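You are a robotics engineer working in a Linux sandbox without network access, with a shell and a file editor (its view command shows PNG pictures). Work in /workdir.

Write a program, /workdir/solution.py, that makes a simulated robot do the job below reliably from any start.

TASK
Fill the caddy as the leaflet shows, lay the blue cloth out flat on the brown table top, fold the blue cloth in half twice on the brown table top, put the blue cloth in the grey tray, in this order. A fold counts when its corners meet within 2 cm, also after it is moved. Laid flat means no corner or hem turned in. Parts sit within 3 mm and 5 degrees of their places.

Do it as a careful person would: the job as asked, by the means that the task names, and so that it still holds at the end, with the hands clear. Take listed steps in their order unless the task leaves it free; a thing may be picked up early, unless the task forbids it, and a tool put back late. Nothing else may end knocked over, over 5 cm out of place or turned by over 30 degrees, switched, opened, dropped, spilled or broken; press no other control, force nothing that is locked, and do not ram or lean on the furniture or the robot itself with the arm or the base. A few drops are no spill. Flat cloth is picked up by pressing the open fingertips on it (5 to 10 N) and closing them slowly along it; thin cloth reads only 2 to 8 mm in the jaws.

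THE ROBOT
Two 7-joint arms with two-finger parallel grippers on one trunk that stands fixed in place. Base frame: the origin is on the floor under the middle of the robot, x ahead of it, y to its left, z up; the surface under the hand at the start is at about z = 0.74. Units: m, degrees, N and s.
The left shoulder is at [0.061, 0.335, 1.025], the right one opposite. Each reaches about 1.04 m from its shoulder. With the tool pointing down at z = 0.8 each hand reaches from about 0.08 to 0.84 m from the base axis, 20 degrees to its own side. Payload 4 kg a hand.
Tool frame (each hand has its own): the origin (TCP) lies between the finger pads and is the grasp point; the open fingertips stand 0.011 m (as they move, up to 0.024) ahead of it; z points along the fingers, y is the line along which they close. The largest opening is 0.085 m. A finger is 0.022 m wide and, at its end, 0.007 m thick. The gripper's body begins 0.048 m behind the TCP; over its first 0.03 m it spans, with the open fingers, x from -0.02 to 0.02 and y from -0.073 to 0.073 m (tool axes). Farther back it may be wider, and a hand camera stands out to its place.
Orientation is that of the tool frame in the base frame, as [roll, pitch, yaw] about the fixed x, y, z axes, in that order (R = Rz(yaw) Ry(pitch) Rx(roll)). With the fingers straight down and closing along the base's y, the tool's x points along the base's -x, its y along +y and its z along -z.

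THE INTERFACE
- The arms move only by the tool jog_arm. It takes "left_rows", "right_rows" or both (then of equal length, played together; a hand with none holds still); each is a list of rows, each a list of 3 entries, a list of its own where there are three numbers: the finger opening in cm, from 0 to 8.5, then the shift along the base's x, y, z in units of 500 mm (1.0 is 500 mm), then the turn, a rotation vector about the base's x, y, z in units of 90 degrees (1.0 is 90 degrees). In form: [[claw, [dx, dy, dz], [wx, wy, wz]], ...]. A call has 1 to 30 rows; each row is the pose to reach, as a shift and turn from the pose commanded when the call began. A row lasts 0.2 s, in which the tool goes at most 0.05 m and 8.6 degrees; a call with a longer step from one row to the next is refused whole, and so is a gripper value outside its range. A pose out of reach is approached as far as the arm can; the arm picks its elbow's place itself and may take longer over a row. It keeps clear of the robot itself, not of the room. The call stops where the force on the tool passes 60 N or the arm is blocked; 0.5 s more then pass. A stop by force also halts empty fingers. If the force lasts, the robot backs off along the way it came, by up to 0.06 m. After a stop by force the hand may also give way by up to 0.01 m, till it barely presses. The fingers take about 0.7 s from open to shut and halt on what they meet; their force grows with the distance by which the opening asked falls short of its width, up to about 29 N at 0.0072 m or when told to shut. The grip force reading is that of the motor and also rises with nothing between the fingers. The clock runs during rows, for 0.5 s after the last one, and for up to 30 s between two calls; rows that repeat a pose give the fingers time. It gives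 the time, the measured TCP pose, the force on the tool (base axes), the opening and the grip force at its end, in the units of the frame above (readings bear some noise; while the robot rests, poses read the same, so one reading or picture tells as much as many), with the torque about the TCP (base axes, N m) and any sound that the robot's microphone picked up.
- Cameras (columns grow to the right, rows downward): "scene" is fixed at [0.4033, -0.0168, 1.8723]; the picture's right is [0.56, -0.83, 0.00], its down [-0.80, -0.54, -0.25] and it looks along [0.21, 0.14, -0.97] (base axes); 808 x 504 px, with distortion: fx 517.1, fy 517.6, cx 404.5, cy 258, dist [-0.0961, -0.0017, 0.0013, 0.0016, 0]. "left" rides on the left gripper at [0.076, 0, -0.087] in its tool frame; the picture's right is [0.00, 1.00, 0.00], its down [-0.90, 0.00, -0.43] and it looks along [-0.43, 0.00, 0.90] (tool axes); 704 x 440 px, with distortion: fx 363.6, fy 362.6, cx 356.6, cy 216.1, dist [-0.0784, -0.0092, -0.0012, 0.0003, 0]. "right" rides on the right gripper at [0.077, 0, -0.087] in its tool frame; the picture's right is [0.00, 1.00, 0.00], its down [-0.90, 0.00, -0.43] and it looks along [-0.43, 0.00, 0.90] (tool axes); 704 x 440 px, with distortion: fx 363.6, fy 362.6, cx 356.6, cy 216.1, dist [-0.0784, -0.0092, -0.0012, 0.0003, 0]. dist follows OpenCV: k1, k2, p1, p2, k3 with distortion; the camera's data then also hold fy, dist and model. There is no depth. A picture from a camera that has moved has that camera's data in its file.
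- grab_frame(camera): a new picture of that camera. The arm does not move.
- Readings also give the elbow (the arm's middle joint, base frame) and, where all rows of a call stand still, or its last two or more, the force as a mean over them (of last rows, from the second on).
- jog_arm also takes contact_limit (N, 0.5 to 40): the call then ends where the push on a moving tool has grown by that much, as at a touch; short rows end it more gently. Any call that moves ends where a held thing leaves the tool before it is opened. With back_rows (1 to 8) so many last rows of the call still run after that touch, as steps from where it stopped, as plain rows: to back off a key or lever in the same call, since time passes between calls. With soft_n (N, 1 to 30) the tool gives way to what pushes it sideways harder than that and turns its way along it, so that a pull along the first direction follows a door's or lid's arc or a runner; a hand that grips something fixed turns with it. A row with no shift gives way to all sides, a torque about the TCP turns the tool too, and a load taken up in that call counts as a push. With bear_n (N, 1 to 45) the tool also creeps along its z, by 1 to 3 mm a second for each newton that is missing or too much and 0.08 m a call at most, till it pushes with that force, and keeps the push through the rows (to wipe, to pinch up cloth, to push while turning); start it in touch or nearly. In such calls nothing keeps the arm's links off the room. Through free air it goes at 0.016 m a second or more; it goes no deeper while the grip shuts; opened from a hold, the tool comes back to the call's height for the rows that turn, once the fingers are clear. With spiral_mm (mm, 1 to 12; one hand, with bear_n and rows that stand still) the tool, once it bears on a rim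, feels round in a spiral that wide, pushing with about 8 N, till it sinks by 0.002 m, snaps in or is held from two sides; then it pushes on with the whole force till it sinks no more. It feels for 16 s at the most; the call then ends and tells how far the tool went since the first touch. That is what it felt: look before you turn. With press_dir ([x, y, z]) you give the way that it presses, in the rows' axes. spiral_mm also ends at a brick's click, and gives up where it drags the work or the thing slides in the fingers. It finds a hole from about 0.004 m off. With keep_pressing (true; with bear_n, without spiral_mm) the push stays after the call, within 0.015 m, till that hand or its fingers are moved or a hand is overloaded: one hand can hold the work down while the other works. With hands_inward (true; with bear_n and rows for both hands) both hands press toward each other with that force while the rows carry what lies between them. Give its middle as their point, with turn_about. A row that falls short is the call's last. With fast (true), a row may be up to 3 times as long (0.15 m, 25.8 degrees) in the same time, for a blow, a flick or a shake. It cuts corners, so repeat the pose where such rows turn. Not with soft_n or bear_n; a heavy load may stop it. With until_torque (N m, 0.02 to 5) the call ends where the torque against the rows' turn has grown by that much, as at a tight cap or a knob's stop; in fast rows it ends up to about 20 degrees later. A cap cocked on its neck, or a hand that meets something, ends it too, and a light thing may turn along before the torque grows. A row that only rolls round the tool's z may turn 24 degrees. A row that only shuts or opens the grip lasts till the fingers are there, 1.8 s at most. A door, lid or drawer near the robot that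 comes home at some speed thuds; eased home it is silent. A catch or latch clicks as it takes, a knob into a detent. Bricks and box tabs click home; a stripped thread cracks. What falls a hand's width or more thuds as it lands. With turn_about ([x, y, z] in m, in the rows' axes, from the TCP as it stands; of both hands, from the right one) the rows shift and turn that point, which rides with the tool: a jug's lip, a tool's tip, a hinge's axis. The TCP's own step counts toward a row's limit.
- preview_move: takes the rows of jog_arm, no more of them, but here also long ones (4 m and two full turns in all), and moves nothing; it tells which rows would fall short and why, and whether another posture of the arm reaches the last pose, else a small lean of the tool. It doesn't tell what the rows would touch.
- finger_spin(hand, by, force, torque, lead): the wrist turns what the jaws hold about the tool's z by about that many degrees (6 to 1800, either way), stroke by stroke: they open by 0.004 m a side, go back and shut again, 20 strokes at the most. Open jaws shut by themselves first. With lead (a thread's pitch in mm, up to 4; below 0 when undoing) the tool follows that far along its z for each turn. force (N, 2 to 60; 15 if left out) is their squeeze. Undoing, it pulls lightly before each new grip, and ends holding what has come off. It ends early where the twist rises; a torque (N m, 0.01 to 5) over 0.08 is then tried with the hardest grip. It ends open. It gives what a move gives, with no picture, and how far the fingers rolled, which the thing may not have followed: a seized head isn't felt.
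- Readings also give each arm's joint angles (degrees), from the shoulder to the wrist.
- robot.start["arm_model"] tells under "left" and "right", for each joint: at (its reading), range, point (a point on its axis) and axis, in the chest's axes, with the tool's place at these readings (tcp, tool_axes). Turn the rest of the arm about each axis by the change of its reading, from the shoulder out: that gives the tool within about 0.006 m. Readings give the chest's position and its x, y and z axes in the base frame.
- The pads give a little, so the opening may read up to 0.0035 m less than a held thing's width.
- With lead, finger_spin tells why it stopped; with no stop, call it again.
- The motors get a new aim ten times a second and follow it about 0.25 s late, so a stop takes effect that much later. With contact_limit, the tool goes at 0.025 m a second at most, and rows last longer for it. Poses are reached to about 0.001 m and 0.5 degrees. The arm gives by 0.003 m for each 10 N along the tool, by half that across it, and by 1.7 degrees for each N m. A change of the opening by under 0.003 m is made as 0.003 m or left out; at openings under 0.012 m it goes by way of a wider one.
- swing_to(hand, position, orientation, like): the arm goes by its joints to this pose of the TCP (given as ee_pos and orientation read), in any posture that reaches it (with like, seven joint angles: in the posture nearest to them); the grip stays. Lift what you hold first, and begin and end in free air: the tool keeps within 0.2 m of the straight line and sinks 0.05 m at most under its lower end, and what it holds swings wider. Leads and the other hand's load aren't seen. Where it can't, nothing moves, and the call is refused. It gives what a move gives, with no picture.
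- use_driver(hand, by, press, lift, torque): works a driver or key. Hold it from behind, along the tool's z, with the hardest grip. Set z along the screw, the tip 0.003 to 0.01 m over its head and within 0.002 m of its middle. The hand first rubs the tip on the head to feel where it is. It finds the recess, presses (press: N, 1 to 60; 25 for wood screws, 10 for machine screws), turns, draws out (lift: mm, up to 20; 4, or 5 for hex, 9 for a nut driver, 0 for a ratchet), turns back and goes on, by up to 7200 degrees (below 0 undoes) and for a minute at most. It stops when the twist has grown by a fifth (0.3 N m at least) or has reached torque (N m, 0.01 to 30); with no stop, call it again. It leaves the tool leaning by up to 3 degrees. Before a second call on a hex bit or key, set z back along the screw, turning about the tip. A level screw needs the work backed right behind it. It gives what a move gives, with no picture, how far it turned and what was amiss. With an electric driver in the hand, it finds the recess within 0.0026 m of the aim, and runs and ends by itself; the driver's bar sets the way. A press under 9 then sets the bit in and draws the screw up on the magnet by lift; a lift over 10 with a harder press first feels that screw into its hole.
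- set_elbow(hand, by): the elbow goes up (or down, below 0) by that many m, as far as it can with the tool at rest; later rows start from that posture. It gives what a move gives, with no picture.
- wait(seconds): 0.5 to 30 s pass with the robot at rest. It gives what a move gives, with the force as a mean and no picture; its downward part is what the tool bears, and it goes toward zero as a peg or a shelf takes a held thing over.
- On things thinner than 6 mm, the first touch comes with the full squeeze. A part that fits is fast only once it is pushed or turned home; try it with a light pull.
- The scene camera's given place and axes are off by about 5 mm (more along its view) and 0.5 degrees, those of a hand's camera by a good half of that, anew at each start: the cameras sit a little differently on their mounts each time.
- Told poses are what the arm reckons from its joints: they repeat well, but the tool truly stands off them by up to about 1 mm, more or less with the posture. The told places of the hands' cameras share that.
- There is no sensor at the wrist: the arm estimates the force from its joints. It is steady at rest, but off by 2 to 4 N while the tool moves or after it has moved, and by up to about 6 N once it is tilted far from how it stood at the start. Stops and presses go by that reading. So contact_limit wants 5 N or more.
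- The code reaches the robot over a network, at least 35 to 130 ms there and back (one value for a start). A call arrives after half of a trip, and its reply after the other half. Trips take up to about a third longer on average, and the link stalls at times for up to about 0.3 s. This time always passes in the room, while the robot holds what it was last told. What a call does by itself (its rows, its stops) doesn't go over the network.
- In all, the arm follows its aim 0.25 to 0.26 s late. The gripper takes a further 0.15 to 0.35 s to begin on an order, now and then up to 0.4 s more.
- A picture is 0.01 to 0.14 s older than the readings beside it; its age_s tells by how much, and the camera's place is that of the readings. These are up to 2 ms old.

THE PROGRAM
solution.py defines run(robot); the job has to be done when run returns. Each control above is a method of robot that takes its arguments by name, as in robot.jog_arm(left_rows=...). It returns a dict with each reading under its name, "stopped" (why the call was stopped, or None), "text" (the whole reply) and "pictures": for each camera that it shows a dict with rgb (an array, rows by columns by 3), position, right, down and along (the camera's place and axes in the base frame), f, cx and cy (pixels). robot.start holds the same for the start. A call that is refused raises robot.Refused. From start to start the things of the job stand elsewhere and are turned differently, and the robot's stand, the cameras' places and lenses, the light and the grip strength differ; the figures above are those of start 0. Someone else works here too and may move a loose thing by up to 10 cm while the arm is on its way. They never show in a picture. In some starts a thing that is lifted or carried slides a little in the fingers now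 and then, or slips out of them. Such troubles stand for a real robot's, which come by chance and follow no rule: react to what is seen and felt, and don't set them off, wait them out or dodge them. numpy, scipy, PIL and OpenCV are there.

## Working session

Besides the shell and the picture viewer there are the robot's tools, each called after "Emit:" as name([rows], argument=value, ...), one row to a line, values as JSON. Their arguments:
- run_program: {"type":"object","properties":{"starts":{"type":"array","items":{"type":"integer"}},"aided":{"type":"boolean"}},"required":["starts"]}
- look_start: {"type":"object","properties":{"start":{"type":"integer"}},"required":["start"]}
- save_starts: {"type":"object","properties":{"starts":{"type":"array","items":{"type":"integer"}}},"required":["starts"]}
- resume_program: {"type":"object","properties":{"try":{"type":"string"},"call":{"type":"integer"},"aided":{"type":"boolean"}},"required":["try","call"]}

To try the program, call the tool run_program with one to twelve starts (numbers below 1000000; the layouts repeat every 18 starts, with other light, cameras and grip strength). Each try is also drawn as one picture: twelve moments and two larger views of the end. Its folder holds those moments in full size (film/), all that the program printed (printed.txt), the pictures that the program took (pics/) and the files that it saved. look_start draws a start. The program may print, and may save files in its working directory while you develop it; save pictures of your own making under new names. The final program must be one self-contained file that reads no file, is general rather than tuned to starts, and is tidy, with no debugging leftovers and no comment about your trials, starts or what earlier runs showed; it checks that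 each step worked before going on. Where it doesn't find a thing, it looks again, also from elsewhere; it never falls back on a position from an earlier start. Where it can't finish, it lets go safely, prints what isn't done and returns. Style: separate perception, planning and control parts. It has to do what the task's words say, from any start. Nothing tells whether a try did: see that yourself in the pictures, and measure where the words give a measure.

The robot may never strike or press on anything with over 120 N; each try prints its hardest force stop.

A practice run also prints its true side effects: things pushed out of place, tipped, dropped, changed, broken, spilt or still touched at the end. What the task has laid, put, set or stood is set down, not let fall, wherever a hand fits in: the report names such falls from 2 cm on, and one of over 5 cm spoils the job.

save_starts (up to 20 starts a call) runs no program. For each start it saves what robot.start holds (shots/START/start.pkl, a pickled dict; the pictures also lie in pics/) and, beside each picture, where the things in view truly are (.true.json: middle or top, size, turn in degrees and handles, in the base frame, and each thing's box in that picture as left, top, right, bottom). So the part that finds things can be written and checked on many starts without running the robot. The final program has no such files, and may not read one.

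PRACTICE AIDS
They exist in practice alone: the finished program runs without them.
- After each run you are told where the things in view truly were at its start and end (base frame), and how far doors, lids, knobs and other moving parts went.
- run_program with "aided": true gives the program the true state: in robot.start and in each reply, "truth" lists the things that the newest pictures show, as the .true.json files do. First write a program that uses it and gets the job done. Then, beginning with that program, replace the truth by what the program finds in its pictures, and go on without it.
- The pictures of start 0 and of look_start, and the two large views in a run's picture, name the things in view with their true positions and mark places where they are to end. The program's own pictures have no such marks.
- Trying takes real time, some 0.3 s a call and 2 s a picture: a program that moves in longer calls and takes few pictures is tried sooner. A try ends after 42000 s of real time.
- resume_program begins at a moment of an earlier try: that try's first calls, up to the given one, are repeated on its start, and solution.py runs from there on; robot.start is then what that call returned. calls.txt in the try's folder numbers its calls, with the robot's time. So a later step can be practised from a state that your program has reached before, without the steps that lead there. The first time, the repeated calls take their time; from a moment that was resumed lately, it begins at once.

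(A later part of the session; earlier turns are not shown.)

View /workdir/tmp/a.png

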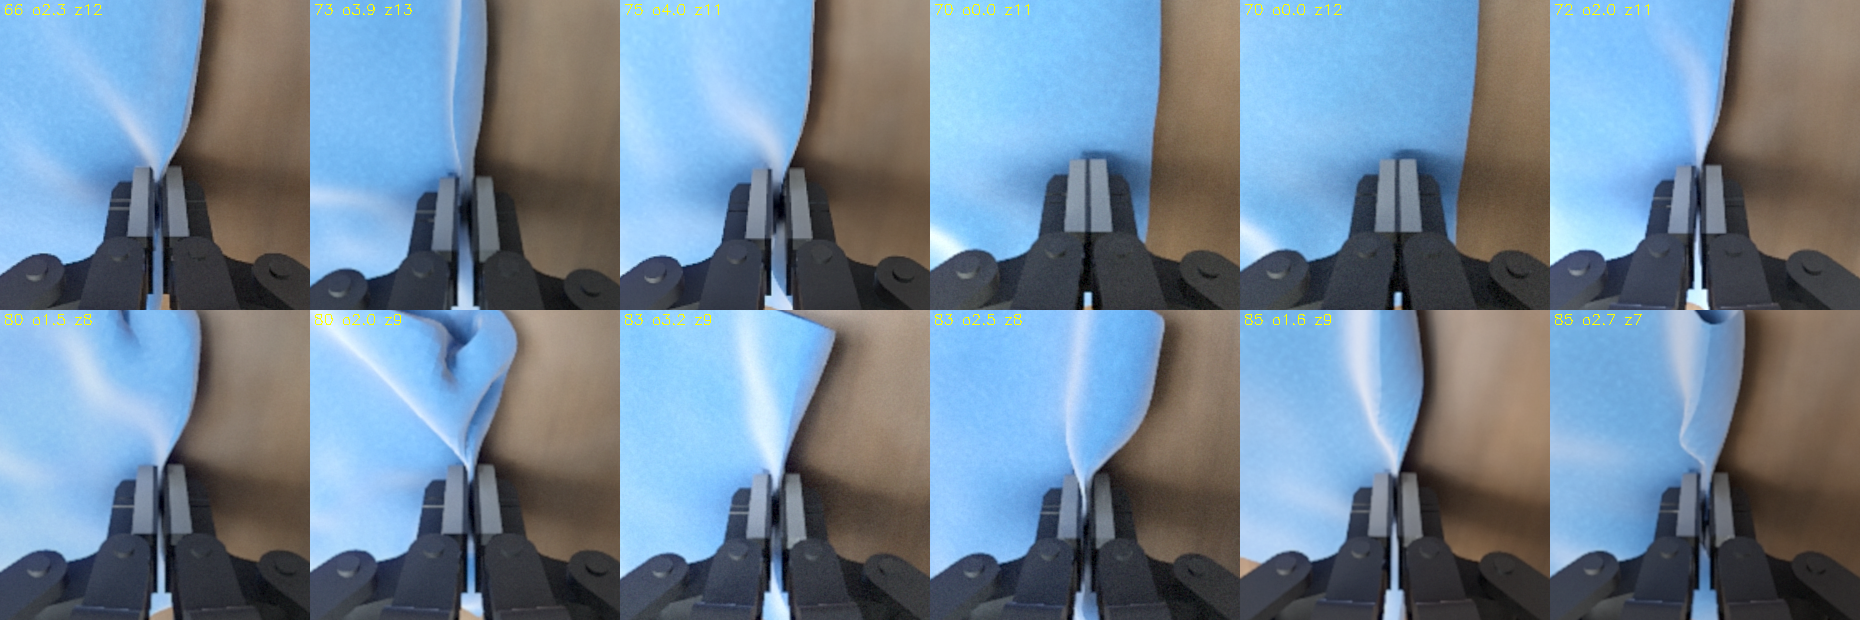

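```bash
cd /workdir && wc -l src/*.py && cat src/86_cloth_job.py src/90_run.py
```

```text
   36 src/00_head.py
   95 src/10_geom.py
  237 src/20_view.py
  215 src/22_parts.py
   45 src/24_table.py
  142 src/26_cloth.py
   90 src/40_reach.py
   78 src/42_plan_caddy.py
   75 src/44_plan_table.py
  177 src/46_plan_cloth.py
  168 src/60_control.py
  171 src/80_caddy_job.py
   39 src/82_tray_job.py
  206 src/86_cloth_job.py
   43 src/90_run.py
 1817 total
# ---------------------------------------------------------------- the job: the cloth

class ClothHands:
    """The single moves with the cloth: looking at it, pinching it up, laying it and letting it go."""

    def __init__(self, arms, eyes, area, whereabouts):
        self.arms, self.eyes, self.area = arms, eyes, area
        self.whereabouts = np.asarray(whereabouts, float)

    def look(self):
        cloth = None
        for _ in range(4):
            self.arms.travel(cloth_view_poses(self.whereabouts), OPEN, over=0.9)
            cloth = find_cloth([self.eyes.look(h) for h in HANDS], self.whereabouts)
            self.whereabouts = cloth.middle if cloth else self.eyes.search("cloth", lambda seen: find_heap(seen, TABLE_GRID))
            if cloth and cloth.whole:
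                break
        if cloth is None:
            raise Trouble("the cloth is not to be seen")
        return cloth

    def held(self):
        return [h for h in HANDS if self.arms.jaws[h] == 0 and self.arms.opening(h) > 0.0011]

    def span(self):
        return self.arms.pose("left").xy - self.arms.pose("right").xy

    def come_down(self, poses, jaws):
        self.arms.travel(RESTING | {h: p.at_height(0.81) for h, p in poses.items()}, jaws, over=0.89)
        self.arms.follow({h: [p.shifted(0.004 * UP)] for h, p in poses.items()}, step=0.015)

    def slide(self, poses, slides):
        """Presses the shut fingertips on the cloth and draws it along."""
        self.come_down(poses, 0.0)
        self.arms.bear(slides, np.zeros(6), 4.0)
        self.arms.rise(poses, 0.03)

    def closing_slides(self, hold):
        return {h: hold.drift - SIDE[h] * hold.slack * at(unit(self.span()), 0) for h in hold.pinches}

    def take(self, hold):
        """Presses the open fingertips on the cloth and closes them along it. Returns the hands that have it."""
        self.come_down(hold.pinches, hold.jaws)
        self.arms.bear(self.closing_slides(hold), np.linspace(hold.jaws, 0, round(hold.jaws) + 1), hold.push)
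        self.arms.follow({h: [self.arms.pose(h).shifted(z * UP) for z in (0.001, 0.002, 0.003, 0.014)] for h in hold.pinches})
        return self.held()

    def smooth_out(self, slides, jaws=4.0):
        """Sets the pinches down and draws them flat by opening the fingers on them."""
        self.arms.follow({h: [self.arms.pose(h).at_height(TOUCH + 0.004)] for h in slides}, step=0.012)
        self.arms.bear(slides, np.linspace(0, jaws, 4), 5.0)
        self.arms.rise(slides, 0.05)

    def undo(self, hold):
        self.smooth_out({h: -slide for h, slide in self.closing_slides(hold).items()}, hold.jaws)

    def release(self, hands, jaws=1.8):
        self.arms.set_jaws(hands, jaws)
        self.arms.rise(hands, 0.05)

    def lift(self, hold, middle, z, width):
        paths = carrying_path(hold, {h: self.arms.pose(h) for h in hold.pinches}, middle, width, z)
        if self.arms.follow(paths):
            self.check_grip(hold)
            self.arms.go({h: path[-1:] for h, path in paths.items()})

    def check_grip(self, hold):
        if len(self.held()) < len(hold.pinches):
            raise Trouble("it slipped out of the fingers")

    def stretch(self, most=0.43):
        """Draws the hands apart till the cloth between them is taut. Returns their spacing, eased."""
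        room = (most - norm(self.span())) / 2 * unit(self.span())
        goals = {h: self.arms.pose(h).shifted(SIDE[h] * room) for h in HANDS}
        self.arms.follow({h: [turned_pose(h, goal.pos, goal.yaw)] for h, goal in goals.items()}, step=0.003, contact_limit=5)
        return norm(self.span()) - 0.006

    def lay(self, hold, stations, width):
        self.check_grip(hold)
        self.arms.follow(paths_through(hold, stations[:1], width), step=0.03)
        self.check_grip(hold)
        self.arms.go(paths_through(hold, stations[1:], width), step=0.025)
        self.whereabouts = 0.62 * stations[-1][0] + 0.38 * stations[0][0]

    def set_down(self):
        """After a mishap: lays what is still held toward the middle of the work area."""
        holding = self.held()
        for hand in set(HANDS) - set(holding):
            self.arms.follow({hand: [self.arms.pose(hand).at_height(max(0.9, self.arms.pose(hand).pos[2])), RESTING[hand]]})
        if holding:
            self.whereabouts = self.area.middle(CLOTH)
            along = 0.08 * direction(90 * SIDE[holding[0]] if len(holding) == 1 else 0)
            for goal, z in ((self.whereabouts - along, self.arms.pose(holding[0]).pos[2]), (self.whereabouts + along, TOUCH + 0.012)):
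                poses = {h: self.arms.pose(h) for h in holding}
                shift = goal - np.mean([pose.xy for pose in poses.values()], 0)
                self.arms.follow({h: [turned_pose(h, at(pose.xy + shift, z), pose.yaw)] for h, pose in poses.items()}, step=0.025)
            self.release(holding, 4.0)


class Spreading:
    """Brings the cloth from any state to lying flat and square."""

    PASSES = 13

    def __init__(self, hands, posts):
        self.hands, self.area, self.posts = hands, hands.area, posts
        self.let_go, self.missed, self.poor, self.nearly = [], [], 0, 0

    def lay_flat(self):
        for _ in range(self.PASSES):
            cloth = self.hands.look()
            try:
                if lies_open(cloth):
                    cloth = self.square_up(cloth)
                    if lies_flat(cloth, 0.003 * min(self.nearly, 2)):
                        return cloth
                    self.nearly += 1
                self.hang_anew(cloth)
            except Trouble as trouble:
                print(f"cloth: {trouble}; looking again")
                self.hands.set_down()
        raise Trouble("the cloth does not come to lie flat")

    def square_up(self, cloth):
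        """Draws the wrinkles out along both diagonals, then pulls on the shorter one till they are equal."""
        cloth = self.pull(cloth, np.argmax(cloth.diagonals), 0.01)
        for count in range(5):
            excess = np.ptp(cloth.diagonals)
            if not lies_open(cloth) or (count and excess < 0.005):
                break
            cloth = self.pull(cloth, np.argmin(cloth.diagonals), 0.004 + excess / 2.7)
        return cloth

    def pull(self, cloth, diagonal, by):
        self.hands.slide(*plan_pull([corner.xy for corner in cloth.corners[diagonal::2]], min(by, 0.028), self.posts))
        return self.hands.look()

    def hang_anew(self, cloth):
        self.poor = self.poor + 1 if cloth.share < 0.5 else 0
        hold = plan_spreading(cloth, self.posts, self.let_go, self.missed) if self.poor % 5 < 4 else None
        hold = hold or plan_trailing(cloth, self.posts, self.let_go, self.missed)
        if hold is None:
            raise Trouble("no corner of it can be taken")
        got = self.hands.take(hold)
        if len(got) < len(hold.pinches):
            self.missed += [pinch.xy for h, pinch in hold.pinches.items() if h not in got]
            self.poor = max(0, self.poor - 1)
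            self.hands.undo(hold)
            return
        (self.hang_and_lay if len(got) == 2 else self.draw_out)(hold)
        self.let_go, self.missed = [self.hands.arms.pose(h).xy for h in got], []

    def hang_and_lay(self, hold):
        width = max(0.185, norm(self.hands.span()) - 0.006)
        self.hands.lift(hold, self.area.middle(CLOTH + 0.05), TOUCH + FULL_DROP + 0.02, width)
        width, way = self.hands.stretch(), direction(hold.way)
        drop, ahead = (FULL_DROP, 0.13) if width < CLOTH - 0.015 else (0.19, 0.04)
        self.hands.lay(hold, draping_stations(self.area.middle(width + 0.07) + ahead * way, hold.way, drop), width)
        self.hands.undo(hold)

    def draw_out(self, hold):
        stations = draping_stations(np.array([self.area.middle(CLOTH)[0], self.area.left - 0.075]), hold.way, 0.36)
        self.hands.lift(hold, *stations[0], 0.0)
        self.hands.lay(hold, stations, 0.0)
        self.hands.smooth_out({"right": 0.015 * direction(hold.way)})


class Folding:
    """Folds the flat cloth by lifting it along its middle and laying it down doubled, and puts it in the tray."""

    def __init__(self, hands, tray, posts):
        self.hands, self.arms, self.area, self.tray, self.posts = hands, hands.arms, hands.area, tray, posts

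    def lay_doubled(self, hold, end, floor=0.0):
        width = norm(self.hands.span()) if len(hold.pinches) == 2 else 0.0
        stations = draping_stations(end, hold.way, HALF_DROP, floor)
        self.hands.lift(hold, *stations[0], width)
        self.hands.lay(hold, stations, width)
        self.hands.release(hold.pinches)
        return self.hands.look()

    def take(self, plan, cloth):
        for aside in (0, 0.004, -0.004, 0):
            hold = plan(cloth, aside)
            if len(self.hands.take(hold)) == len(hold.pinches) and max(self.arms.opening(h) for h in hold.pinches) < 0.007:
                return hold
            self.hands.undo(hold)
            cloth = self.hands.look()
        raise Trouble("it can't be pinched up")

    def first(self, cloth):
        x = self.area.middle(CLOTH)[0]
        y = leftmost_clear(min(self.area.left - 0.05, 0.03), [x], self.posts)
        return self.lay_doubled(self.take(plan_first_fold, cloth), np.array([x, y]))

    def second(self, cloth):
        x = max(self.area.near + 0.185, 0.535)
        y = leftmost_clear(min(self.area.left - 0.03, self.tray.home.xy[1] + 0.3, 0.14), np.linspace(x - 0.06, x, 3), self.posts)
        return self.lay_doubled(self.take(plan_second_fold, cloth), np.array([x, y - 0.057]))

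    def into_tray(self, cloth):
        self.tray.slide_to(toward_home(self.tray.place, self.tray.home, cloth))
        hold = self.take(lambda seen, _: plan_carrying(seen, nearest_angle(self.tray.place.yaw, 0, 90)), self.hands.look())
        return self.lay_doubled(hold, self.tray.place.xy + (CLOTH / 4 - 0.02) * direction(hold.way), TRAY_FLOOR - TABLE)


# ---------------------------------------------------------------- the job

def clear_table(arms, eyes, caddy):
    """Looks the table over and slides the tray out of the way. Returns the tray and the hands for the cloth."""
    views = eyes.survey()
    tray = TrayWork(arms, eyes, views)
    heap = eyes.search("cloth", lambda seen: find_heap(seen, TABLE_GRID), views=views)
    bare = bare_table(views, TABLE_GRID)
    taken = obstacles(np.minimum(bare, bare_table(views, TABLE_GRID, TABLE + 0.012)), TABLE_GRID, caddy, tray.place, find_cloth(views, heap))
    area = plan_work_area(taken, TABLE_GRID, near_edge(bare, TABLE_GRID))
    tray.slide_to(plan_parking(taken, TABLE_GRID, area, tray.place))
    return tray, ClothHands(arms, eyes, area, heap)


def do_job(arms, eyes, to_do):
    """Works through the steps, and strikes each off the list once it is seen to be done."""
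    caddy = CaddyWork(arms, eyes)
    arms.unwind([h for h in HANDS if arms.is_wound(h)])
    views = eyes.survey()
    arms.travel({"right": RESTING["right"]})
    caddy.fill(views)
    to_do.pop(0)
    tray, hands = clear_table(arms, eyes, caddy.caddy)
    posts = caddy.posts() + caddy_posts(caddy.caddy)
    cloth = Spreading(hands, posts).lay_flat()
    to_do.pop(0)
    folding = Folding(hands, tray, posts)
    cloth = folding.second(folding.first(cloth))
    to_do.pop(0)
    folding.into_tray(cloth)
    tray.slide_to(tray.home)
    to_do.pop(0)


def run(robot):
    arms = Arms(robot)
    to_do = ["fill the caddy", "lay the cloth flat", "fold it twice", "put it in the tray"]
    try:
        do_job(arms, Eyes(arms), to_do)
    except (Trouble, robot.Refused) as trouble:
        print(f"not done: {', '.join(to_do)} ({trouble})")
        arms.let_go()
    arms.follow({h: [within_reach(h, arms.pose(h).at_height(1.0))] for h in HANDS})
```

```bash
cd /workdir && cat src/46_plan_cloth.py
```

```text
# ---------------------------------------------------------------- planning: the cloth

FULL_DROP, HALF_DROP = CLOTH - 0.02, CLOTH / 2 - 0.02    # how far cloth hangs below the fingertips


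@dataclass(frozen=True, eq=False)
class Hold:
    """How the hands take the cloth and lay it down. pinches are their poses when they take it, from this opening
    and with this push, sliding toward each other by slack and along by drift. When they lay it, they have these yaws,
    line is the bearing from the right hand to the left, and way is the bearing in which they draw it."""
    pinches: dict
    yaws: dict
    line: float
    way: float
    jaws: float = 3.8
    push: float = 8.0
    slack: float = 0.0
    drift: tuple = (0.0, 0.0, 0.0)

    def poses(self, middle, width, z):
        return {h: turned_pose(h, at(middle + SIDE[h] * width / 2 * direction(self.line), z), yaw) for h, yaw in self.yaws.items()}


def point_pinch(tip):
    """The spot and the bearing of a ridge along a tip's middle, far enough in for both fingers to stand on cloth."""
    inset = np.clip(0.026 / math.tan(math.radians(min(tip.angle, 90) / 2)) - 0.011, 0.019, 0.034)
    return tip.xy + inset * tip.inward, bearing(tip.inward)


def hem_pinch(cloth, tip, toward):
    """The spot and the bearing of a ridge square to the hem that leads from a tip toward another, or None if none does."""
    way = unit(toward - tip.xy)
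    first, second = (cloth.edge_near(tip.xy + along * way) for along in (0.012, 0.06))
    if tip.angle < 64 or norm(second - tip.xy - 0.06 * way) > 0.02 or way @ tip.inward < 0.3:
        return None
    hem = unit(second - first)
    across = leftward(hem) * np.sign(leftward(way) @ tip.inward)
    along = 0.028 + 0.011 / math.tan(math.radians(min(tip.angle, 90)))
    return cloth.edge_near(tip.xy + along * hem) + 0.011 * across, bearing(across)


def tip_cost(tip, let_go, missed):
    """Low for a tip that is likely a true corner. What was let go of last is less so than what hung from it."""
    cost = max(0.0, tip.angle - 105) / 40 + (0.0 if tip.clean else max(0.1, (tip.angle - 50) / 60)) + max(0.0, tip.gap - 0.012) * 50
    cost += 0.3 * any(norm(tip.xy - xy) < 0.07 for xy in let_go)
    return cost + 0.5 * sum(norm(tip.xy - xy) < 0.05 for xy in missed)


def corner_holds(tips, cloth, posts):
    """The ways to take these two tips, one in each hand, each with its cost."""
    for (left, right), flips in itertools.product(itertools.permutations(tips), itertools.product((0, 180), repeat=2)):
        line = nearest_angle(bearing(left.xy - right.xy), 90)
        if abs(line - 90) > 115:
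            continue
        outward = 1.0 if ((left.xy + right.xy) / 2 - cloth.middle) @ direction(line - 90) > 0 else -1.0
        pinches, yaws, cost = {}, {}, abs(line - 90) / 180
        for hand, tip, other, flip in zip(HANDS, (left, right), (right, left), flips):
            by_hem = hem_pinch(cloth, tip, other.xy) if cloth.share > HEAPED else None
            spot, ridge = by_hem or point_pinch(tip)
            pinches[hand] = tool_pose(hand, at(spot, TOUCH), ridge + flip)
            carried = pinches[hand].yaw + 90 - line
            yaws[hand] = nearest_angle(bearing([-outward, 0 if by_hem else -SIDE[hand]]) + flip, carried)
            laid = turned_pose(hand, [0.48 + 0.13 * outward, SIDE[hand] * 0.12 - 0.12, TOUCH], yaws[hand])
            askew = abs(nearest_angle(pinches[hand].yaw - ridge - flip, 0)) + abs(laid.yaw - yaws[hand])
            cost += askew / 30 + ((yaws[hand] - carried) / 100) ** 2 + norm(pinches[hand].lean) / 12 + flip / 1800
        gap = gap_between_hands(*pinches.values())
        if gap > 0.03 and all(gap_to_posts(p, 4, posts) > 0.006 for p in pinches.values()):
            yield cost, Hold(pinches, yaws, 90.0, 90 - 90 * outward, slack=min(0.016, (gap - 0.03) / 2))


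def plan_spreading(cloth, posts, let_go, missed):
    """The hold most likely to have two neighbouring corners, or None."""
    options = []
    for a, b in itertools.combinations(cloth.tips, 2):
        apart = norm(a.xy - b.xy)
        if 0.12 < apart < 1.5 * CLOTH:
            cost = 4 * abs(CLOTH - apart) + 0.8 * (apart > CLOTH + 0.03)
            cost += min(0.4, 10 * cloth.swerve(a.xy, b.xy)) if cloth.share > HEAPED else 0.0
            cost += tip_cost(a, let_go, missed) + tip_cost(b, let_go, missed)
            options += [(cost + 0.3 * effort, hold) for effort, hold in corner_holds((a, b), cloth, posts)]
    return min(options, key=lambda option: option[0], default=(0, None))[1]


def plan_trailing(cloth, posts, let_go, missed):
    """The right hand alone on one tip, to draw the cloth out along the table. None if no tip can be taken."""
    options = []
    for tip, flip in itertools.product(cloth.tips, (0, 180)):
        spot, ridge = point_pinch(tip)
        pinch = tool_pose("right", at(spot, TOUCH), ridge + flip)
        askew = abs(nearest_angle(pinch.yaw - ridge - flip, 0))
        if gap_to_posts(pinch, 4, posts) > 0.006:
            cost = tip_cost(tip, let_go, missed) + askew / 60 + norm(pinch.lean) / 30
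            options.append((cost, Hold({"right": pinch}, {"right": -90.0 - flip}, 0.0, 90.0)))
    return min(options, key=lambda option: option[0], default=(0, None))[1]


def plan_fetching(cloth):
    """The right hand on the broadest part of the cloth, to lift it off wherever it lies."""
    spot = max(((xy + cloth.middle) / 2 for xy in [cloth.middle, *cloth.outline[::20]]), key=cloth.depth)
    return Hold({"right": tool_pose("right", at(spot, TOUCH + 0.006), -180)}, {"right": -90.0}, 0.0, 90.0)


def fingertip_pose(hand, xy, way, posts):
    """Shut fingers on this spot, set to push this way, with the camera on the side that suits better."""
    poses = [tool_pose(hand, at(xy, TOUCH), bearing(way) + turn) for turn in (90, -90)]
    return max(poses, key=lambda pose: min(gap_to_posts(pose, 0, posts), 0.03) - abs(pose.yaw - free_yaw(hand, xy)) / 10000)


def plan_pull(ends, by, posts):
    """Fingertips set inside these two points of the outline, and their slides away from each other."""
    ends = sorted(ends, key=lambda xy: -xy[1])
    out = {h: SIDE[h] * unit(ends[0] - ends[1]) for h in HANDS}
    return {h: fingertip_pose(h, xy - 0.04 * out[h], out[h], posts) for h, xy in zip(HANDS, ends)}, {h: by * out[h] for h in HANDS}


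def plan_first_fold(cloth, aside):
    """The hands take the middles of two opposite hems, and turn to lay the fold along x."""
    left, right = (cloth.edge_near(sum(cloth.side_toward(angle)) / 2) for angle in (80, 260))
    along = unit(left - right)
    pinches = {h: tool_pose(h, at(xy - SIDE[h] * 0.013 * along + aside * leftward(along), TOUCH), bearing(along) - 180)
               for h, xy in zip(HANDS, (left, right))}
    return Hold(pinches, {h: -180.0 for h in HANDS}, 0.0, 90.0)


def plan_second_fold(cloth, aside):
    """The right hand takes both hems halfway between their corners, and the left hand the first fold square across from it."""
    a, b = cloth.side_toward(-90)
    along = leftward(unit(b - a))
    middle = (a + b) / 2 + aside * leftward(along)
    spots = {"left": cloth.edge_near(middle + CLOTH / 2 * along) - 0.019 * along, "right": cloth.edge_near(middle) + 0.009 * along}
    pinches = {h: tool_pose(h, at(middle + ((xy - middle) @ along) * along, TOUCH), bearing(-SIDE[h] * along)) for h, xy in spots.items()}
    return Hold(pinches, {"left": -90.0, "right": -270.0}, 90.0, 0.0, jaws=4.5, push=10.0, slack=0.002)


def leftmost_clear(y, xs, posts):
    """The largest y, up to this one, at which the left hand clears the posts with its camera on its left."""
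    return next((trial for trial in np.arange(y, y - 0.1, -0.005)
                 if all(gap_to_posts(tool_pose("left", [x, trial, TOUCH], -90), 5, posts) > 0.012 for x in xs)), y - 0.1)


def plan_carrying(cloth, way):
    """The right hand's pinch round the middle of the last fold: the inner finger stays, the outer one turns the fold up."""
    a, b = cloth.side_toward(0)
    out = -leftward(unit(b - a))
    pinch = tool_pose("right", at(cloth.edge_near((a + b) / 2) - 0.005 * out, TOUCH), bearing(out) - 90)
    return Hold({"right": pinch}, {"right": way - 90}, 0.0, way, push=6.0, drift=at(-0.019 * out, 0))


def carrying_path(hold, start, middle, width, z):
    """From the hands' poses straight up, then across and round with the cloth hanging between them."""
    span = start.get("left", start["right"]).xy - start["right"].xy
    first_middle, first_line = start["right"].xy + span / 2, nearest_angle(bearing(span), hold.line)
    end = hold.poses(middle, width, z)
    path = {h: [] for h in start}
    for share, height in ((0, 0.25), (0.02, 0.6), (0.1, 0.92), (0.3, 1), (0.55, 1), (0.8, 1), (1, 1)):
        centre = first_middle + share * (middle - first_middle)
        for h in start:
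            xy = centre + SIDE[h] * width / 2 * direction(first_line + share * (hold.line - first_line))
            path[h].append(turned_pose(h, at(xy, TOUCH + height * (z - TOUCH)), start[h].yaw + share * (end[h].yaw - start[h].yaw)))
    return path


def draping_stations(end, way, drop, floor=0.0):
    """The (middle, z) down and along which a cloth that hangs so far trails out flat behind the hands."""
    return [(end - back * direction(way), TOUCH + floor + z) for back, z in
            ((drop + 0.07, drop + 0.02), (drop + 0.045, drop - 0.005), (drop - 0.005, drop - 0.04), (0.045, 0.017), (0, 0.004))]


def paths_through(hold, stations, width):
    poses = [hold.poses(middle, width, z) for middle, z in stations]
    return {h: [p[h] for p in poses] for h in hold.yaws}


def cloth_view_poses(xy):
    return {h: tool_pose(h, at([xy[0], xy[1] + SIDE[h] * 0.13], 1.06), -90 * SIDE[h]) for h in HANDS}
```

```bash
cd /workdir && cat src/26_cloth.py src/60_control.py src/82_tray_job.py
```

```text
# ---------------------------------------------------------------- perception: the cloth

def blueness(view):
    red, blue = (cv2.GaussianBlur(view.rgb[..., k], (0, 0), 0.7) for k in (0, 2))
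    return (blue - red) / (blue + red + 24)


def cloth_pixels(view):
    """1 on cloth, its grey sheen included."""
    tint = blueness(view)
    blue = (tint > 0.24) & (view.rgb[..., 1] > 1.15 * view.rgb[..., 0])
    blue = ndimage.binary_opening(blue, iterations=1)
    blue = ndimage.binary_dilation(blue, iterations=5, mask=tint > 0.05)
    return ndimage.binary_fill_holes(blue).astype(np.float32)


@dataclass(frozen=True, eq=False)
class Tip:
    """A corner of the cloth's outline, the way into the cloth from it, the angle there, and how much
    of a point is missing from it. It is clean where two straight stretches meet in it."""
    xy: np.ndarray
    inward: np.ndarray
    angle: float
    gap: float = 0.0
    clean: bool = False


class Cloth:
    """The cloth's outline from above, counter-clockwise in steps of a millimetre."""

    def __init__(self, outline, whole):
        self.outline, self.whole = outline, whole
        moments = cv2.moments(outline.astype(np.float32) * 1000)
        self.share = abs(moments["m00"]) / 1e6 / CLOTH ** 2
        self.middle = np.array([moments["m10"], moments["m01"]]) / moments["m00"] / 1000

    def nearest(self, xy):
        return int(np.argmin(np.linalg.norm(self.outline - xy, axis=1)))

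    def edge_near(self, xy):
        return self.outline[self.nearest(xy)]

    def depth(self, xy):
        """How far inside the outline this point lies."""
        return cv2.pointPolygonTest(self.outline.astype(np.float32) * 1000, tuple(1000 * np.asarray(xy)), True) / 1000

    def swerve(self, a, b):
        """How far the outline strays from the straight line between two of its corners."""
        return max(abs(self.depth(xy)) for xy in np.linspace(a, b, 16)[2:-2])

    def wedges(self, span):
        ahead, behind = (np.roll(self.outline, k, 0) - self.outline for k in (-span, span))
        first = np.arctan2(ahead[:, 1], ahead[:, 0])
        angle = (np.arctan2(behind[:, 1], behind[:, 0]) - first) % (2 * np.pi)
        return np.degrees(angle), np.degrees(first + angle / 2)

    def meeting(self, index, start, end):
        """The tip made by the stretches of outline from start to end mm on either side of this place."""
        points, ways, crooked = [], [], 0.0
        for side in (1, -1):
            stretch = self.outline.take(index + side * np.arange(start, end), 0, mode="wrap")
            way, point = cv2.fitLine(np.float32(stretch * 1000), cv2.DIST_HUBER, 1.5, 0.01, 0.001).reshape(2, 2).astype(float)
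            points.append(point / 1000)
            ways.append(way * np.sign(way @ (stretch[-1] - stretch[0])))
            crooked = max(crooked, np.percentile(np.abs((stretch - points[-1]) @ leftward(way)), 90))
        xy = points[0] + ways[0] * np.linalg.lstsq(np.column_stack([ways[0], -ways[1]]), points[1] - points[0], rcond=None)[0][0]
        angle = (bearing(ways[1]) - bearing(ways[0])) % 360
        clean = crooked < 0.0035 and 65 < angle < 115 and norm(xy - self.outline[index]) < 0.025
        return Tip(self.outline[index], direction(bearing(ways[0]) + angle / 2), angle, -self.depth(xy), clean)

    @cached_property
    def tips(self):
        (near, _), (wide, inward) = self.wedges(12), self.wedges(28)
        angle = (near + wide) / 2
        tips = []
        for i in np.flatnonzero((angle == ndimage.minimum_filter1d(angle, 31, mode="wrap")) & (angle < 148)):
            tip = self.meeting(i, 20, 75)
            tips.append(tip if tip.clean and self.share > HEAPED else Tip(self.outline[i], direction(inward[i]), angle[i]))
        return tips

    @cached_property
    def corners(self):
        """The four corners of a cloth that lies about square, counter-clockwise."""
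        turn = cv2.minAreaRect(self.outline.astype(np.float32) * 1000)[2] % 90
        return [self.meeting(int(np.argmax(self.outline @ direction(turn + 45 + 90 * k))), 14, 60) for k in range(4)]

    @cached_property
    def sides(self):
        """The corners' places in pairs, one pair for each side."""
        return [(self.corners[k].xy, self.corners[(k + 1) % 4].xy) for k in range(4)]

    @cached_property
    def lengths(self):
        return np.array([norm(b - a) for a, b in self.sides])

    @cached_property
    def diagonals(self):
        return np.array([norm(self.corners[k].xy - self.corners[k + 2].xy) for k in (0, 1)])

    def side_toward(self, angle):
        """The ends of the side that faces this way."""
        return max(self.sides, key=lambda side: unit(sum(side) / 2 - self.middle) @ direction(angle))


def lies_open(cloth):
    """Whether the outline is about the whole square, wrinkles and crumpled corners aside."""
    return cloth.share > 0.85 and cloth.lengths.min() > CLOTH - 0.04 and all(abs(c.angle - 90) < 30 for c in cloth.corners)


def lies_flat(cloth, curl=0.0):
    """Whether the outline is the whole square, with no corner or hem turned in. curl allows for a tip that stands up."""
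    return (cloth.share > 0.94 and cloth.lengths.min() > CLOTH - 0.016 - curl and all(c.gap < 0.009 + curl for c in cloth.corners)
            and max(cloth.swerve(*side) for side in cloth.sides) < 0.014 + curl)


def find_heap(views, grid):
    """The middle of the broadest blue patch, or None if none is broad enough to be the cloth."""
    blue = mean_of(np.array([view.seen(cloth_pixels(view), grid.level(TABLE + 0.01)) for view in views])) > 0.6
    breadth = ndimage.distance_transform_edt(blue) * grid.pitch
    labels, _ = ndimage.label(blue)
    return grid.xy[labels == labels.ravel()[np.argmax(breadth)]].mean(0) if breadth.max() > 0.034 else None


def find_cloth(views, near, reach=0.27):
    """The cloth round this place, as far as all views agree on it at some height."""
    grid = Grid(np.subtract(near, reach), np.add(near, reach), 0.001)
    images = [cloth_pixels(view) for view in views]
    covered = np.zeros(grid.shape, bool)
    for z in TABLE + np.array([0.002, 0.007, 0.012, 0.018, 0.025, 0.033]):
        seen = np.array([view.seen(image, grid.level(z)) for view, image in zip(views, images)])
        if z < TABLE + 0.005:
            unseen = np.isnan(seen).all(0)
            covered |= (seen >= 0.5).any(0) & ~(seen < 0.5).any(0)
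        else:
            covered |= ((seen >= 0.5).sum(0) >= 2) & ~(seen < 0.5).any(0)
    covered = largest_patch(covered)
    if covered.sum() * grid.pitch ** 2 < 0.004:
        return None
    whole = not (ndimage.binary_dilation(covered, iterations=3) & ~ndimage.binary_erosion(~unseen)).any()
    return Cloth(grid.outline(covered), whole)


# ---------------------------------------------------------------- control

class Arms:
    """Moves both arms along poses and keeps their latest readings."""

    def __init__(self, robot):
        self.robot = robot
        self.reading = robot.start
        self.jaws = {h: min(OPEN, 100 * self.opening(h)) if self.opening(h) > 0.012 else 0.0 for h in HANDS}

    def pose(self, hand):
        pos = self.reading[hand + "_ee_pos"]
        rotation = Rotation.from_euler("xyz", self.reading[hand + "_orientation"], degrees=True)
        last_joint = self.reading[hand + "_joint angles"][6]
        return pose_of(pos, rotation, free_yaw(hand, pos) + (last_joint if hand == "right" else -last_joint))

    def opening(self, hand):
        return self.reading[hand + "_opening"]

    def holds(self, hand):
        return self.opening(hand) - self.jaws[hand] / 100 > 0.0011

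    def force(self, hand):
        return np.array(self.reading[hand + "_force"])

    def jog(self, rows, **options):
        """One call; rows gives each hand's (pose, jaws) row by row. Returns why it stopped."""
        arguments = {}
        for hand, steps in rows.items():
            now = self.pose(hand)
            back = now.rotation.inv()
            arguments[hand + "_rows"] = [[float(jaws), ((pose.pos - now.pos) / 0.5).tolist(),
                                          ((pose.rotation * back).as_rotvec(degrees=True) / 90).tolist()]
                                         for pose, jaws in steps]
            self.jaws[hand] = steps[-1][1]
        self.reading = self.robot.jog_arm(**arguments, **options)
        return self.reading["stopped"]

    def follow(self, paths, jaws=None, step=0.04, turn=8.0, hold=0, **options):
        """Takes the hands through their waypoints in step with each other. Returns why it stopped."""
        jaws = {h: self.jaws[h] if jaws is None else jaws for h in paths}
        legs = max(map(len, paths.values()))
        paths = {h: [self.pose(h), *p] + [p[-1]] * (legs - len(p)) for h, p in paths.items()}
        rows = {h: [] for h in paths}
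        for i in range(legs):
            length = max(max(norm(p[i + 1].pos - p[i].pos) / step, p[i].turn_to(p[i + 1]) / turn) for p in paths.values())
            count = math.ceil(max(length, 1e-6 * (i == 0)))
            for h, p in paths.items():
                rows[h] += [p[i].toward(p[i + 1], (k + 1) / count) for k in range(count)]
        rows = {h: r + r[-1:] * hold for h, r in rows.items()}
        total, done = max(map(len, rows.values())), 0
        while done < total:
            end = min(total, done + 30)
            for h, r in rows.items():
                now = self.pose(h)
                end = next((k for k in range(done + 1, end) if now.turn_to(r[k]) > 170), end)
            stopped = self.jog({h: [(p, jaws[h]) for p in r[done:end]] for h, r in rows.items()}, **options)
            if stopped:
                return stopped
            for h, r in rows.items():
                if norm(r[end - 1].pos - self.pose(h).pos) > 0.012 or r[end - 1].turn_to(self.pose(h)) > 5:
                    return f"the {h} arm fell short"
            done = end
        return None

    def go(self, paths, **options):
        """As follow, for moves that have to arrive."""
        stopped = self.follow(paths, **options)
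        if stopped:
            raise Trouble(stopped)

    def set_jaws(self, hands, jaws):
        self.jog({h: [(self.pose(h), jaws)] for h in hands})

    def travel(self, goals, jaws=None, over=0.0):
        """A quick move through free air, first up to the height over. If an arm falls short, both begin anew."""
        for last_try in (False, True):
            paths = travel_paths({h: self.pose(h) for h in goals}, goals, over)
            stopped = self.follow(paths, jaws=jaws, step=0.08, turn=20, fast=True, hold=1)
            if not stopped:
                return
            if last_try or "fell short" not in stopped:
                raise Trouble(stopped)
            self.unwind(HANDS)

    def is_wound(self, hand):
        """Whether the shoulder is turned to the back, where it soon meets its stop."""
        swivel, tilt = self.reading[hand + "_joint angles"][:2]
        return tilt < 0 or abs(swivel) > 110

    def unwind(self, hands):
        """Lifts these hands and swings them to their resting places with the elbows up and ahead."""
        for hand in hands:
            if self.pose(hand).pos[2] < 0.95:
                self.follow({hand: [within_reach(hand, self.pose(hand).at_height(0.97))]})
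        for hand in sorted(hands, key=lambda h: norm(self.pose(h).xy - RESTING[h].xy)):
            self.reading = self.robot.swing_to(hand=hand, position=RESTING[hand].pos.tolist(), like=EASY_JOINTS,
                                               orientation=RESTING[hand].rotation.as_euler("xyz", degrees=True).tolist())

    def let_go(self):
        """Sets down whatever the hands hold, and lifts them clear."""
        for hand in HANDS:
            if self.holds(hand):
                self.follow({hand: [self.pose(hand).at_height(TOUCH)]}, step=0.02, contact_limit=6)
            if self.pose(hand).pos[2] < 0.89:
                self.set_jaws([hand], min(OPEN, max(self.jaws[hand], 100 * self.opening(hand) + 1.0, 3.0)))
                self.follow({hand: [self.pose(hand).at_height(0.9)]})
        self.set_jaws(HANDS, OPEN)

    def lower(self, hand, pose, step=0.004):
        """Moves gently toward the pose till something is touched. Returns how far above it the hand stopped."""
        stopped = self.follow({hand: [pose]}, step=step, contact_limit=5.5)
        if stopped and "left the tool" in stopped:
            raise Trouble(stopped)
        return self.pose(hand).pos[2] - pose.pos[2]

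    def bear(self, slides, openings, push):
        """Presses the fingertips down, then goes through these openings while each hand slides so far."""
        openings = [openings[0]] * 2 + list(openings)
        shares = [0.0] * 2 + list(np.linspace(0, 1, len(openings) - 2))
        # A hair's shift from row to row keeps the rows from waiting for the fingers.
        self.jog({h: [(self.pose(h).shifted(share * np.asarray(slide)).shifted([0.00015 * (k % 2)]), jaws)
                      for k, (share, jaws) in enumerate(zip(shares, openings))] for h, slide in slides.items()}, bear_n=push)

    def rise(self, hands, by):
        return self.follow({h: [self.pose(h).shifted([0, 0, by])] for h in hands}, step=0.025)


class Eyes:
    """Takes pictures with the hands' cameras."""

    def __init__(self, arms):
        self.arms = arms
        self.mounts = {h: None for h in HANDS}

    def picture(self, hand):
        return self.arms.robot.grab_frame(camera=hand)["pictures"][hand]

    def view(self, hand, picture):
        mount = self.mounts[hand]
        return View(picture, np.zeros(6) if mount is None else mount, self.arms.opening(hand))

    def look(self, hand):
        return self.view(hand, self.picture(hand))

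    def survey(self, hands=HANDS, attempt=0):
        """Views of the whole table from high up; each attempt looks from elsewhere.
        The first one with open fingers also finds how the cameras sit."""
        x, ys = SURVEYS[attempt % len(SURVEYS)]
        pictures = {h: [] for h in hands}
        for y in ys:
            self.arms.travel({h: tool_pose(h, [x, SIDE[h] * y, 1.07], -90 * SIDE[h]) for h in hands}, over=1.04)
            for h in hands:
                pictures[h].append(self.picture(h))
        for h in hands:
            if self.mounts[h] is None and self.arms.jaws[h] == OPEN:
                self.mounts[h] = find_mount(pictures[h], self.arms.pose(h), self.arms.opening(h))
        return [self.view(h, picture) for h in hands for picture in pictures[h]]

    def search(self, what, find, hands=HANDS, views=None):
        """What find makes of a survey, looking again from elsewhere till it finds something."""
        for attempt in range(len(SURVEYS)):
            found = find(self.survey(hands, attempt) if attempt or not views else views)
            if found is not None:
                return found
        raise Trouble(f"the {what} is not to be seen")


# ---------------------------------------------------------------- the job: the tray

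class TrayWork:
    """Slides the tray by its near rim: out of the cloth's way, and back to its own place."""

    def __init__(self, arms, eyes, views):
        self.arms, self.eyes = arms, eyes
        self.home = self.place = eyes.search("tray", lambda seen: find_tray(seen, TABLE_GRID), views=views)

    def look(self):
        grid = Grid(self.place.xy - 0.3, self.place.xy + 0.3, 0.002)
        views = []
        for pose in tray_view_poses(self.place):
            self.arms.travel({"right": pose}, OPEN, over=0.95)
            views.append(self.eyes.look("right"))
        self.place = find_tray(views, grid) or self.eyes.search("tray", lambda seen: find_tray(seen, TABLE_GRID))

    def is_at(self, goal):
        return norm(self.place.xy - goal.xy) < 0.015 and abs(nearest_angle(self.place.yaw - goal.yaw, 0, 90)) < 6

    def slide_to(self, goal):
        self.arms.travel({"left": RESTING["left"]}, over=0.95)
        for _ in range(4):
            self.look()
            if self.is_at(goal):
                return
            start = rim_pose(self.place)
            end = rim_pose(Placed(goal.xy, nearest_angle(goal.yaw, self.place.yaw, 90)))
            self.arms.travel({"right": start.at_height(0.82)}, 3.2, over=0.9)
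            if not self.arms.follow({"right": [start]}, step=0.015, contact_limit=8):
                self.arms.set_jaws(["right"], 0.0)
                if self.arms.opening("right") > 0.0012:
                    self.arms.follow({"right": [end]}, step=0.025, turn=4)
                    self.place = goal
                self.arms.set_jaws(["right"], 2.0)
            self.arms.go({"right": [self.arms.pose("right").at_height(0.84)]})
        raise Trouble("the tray won't slide to its place")
```

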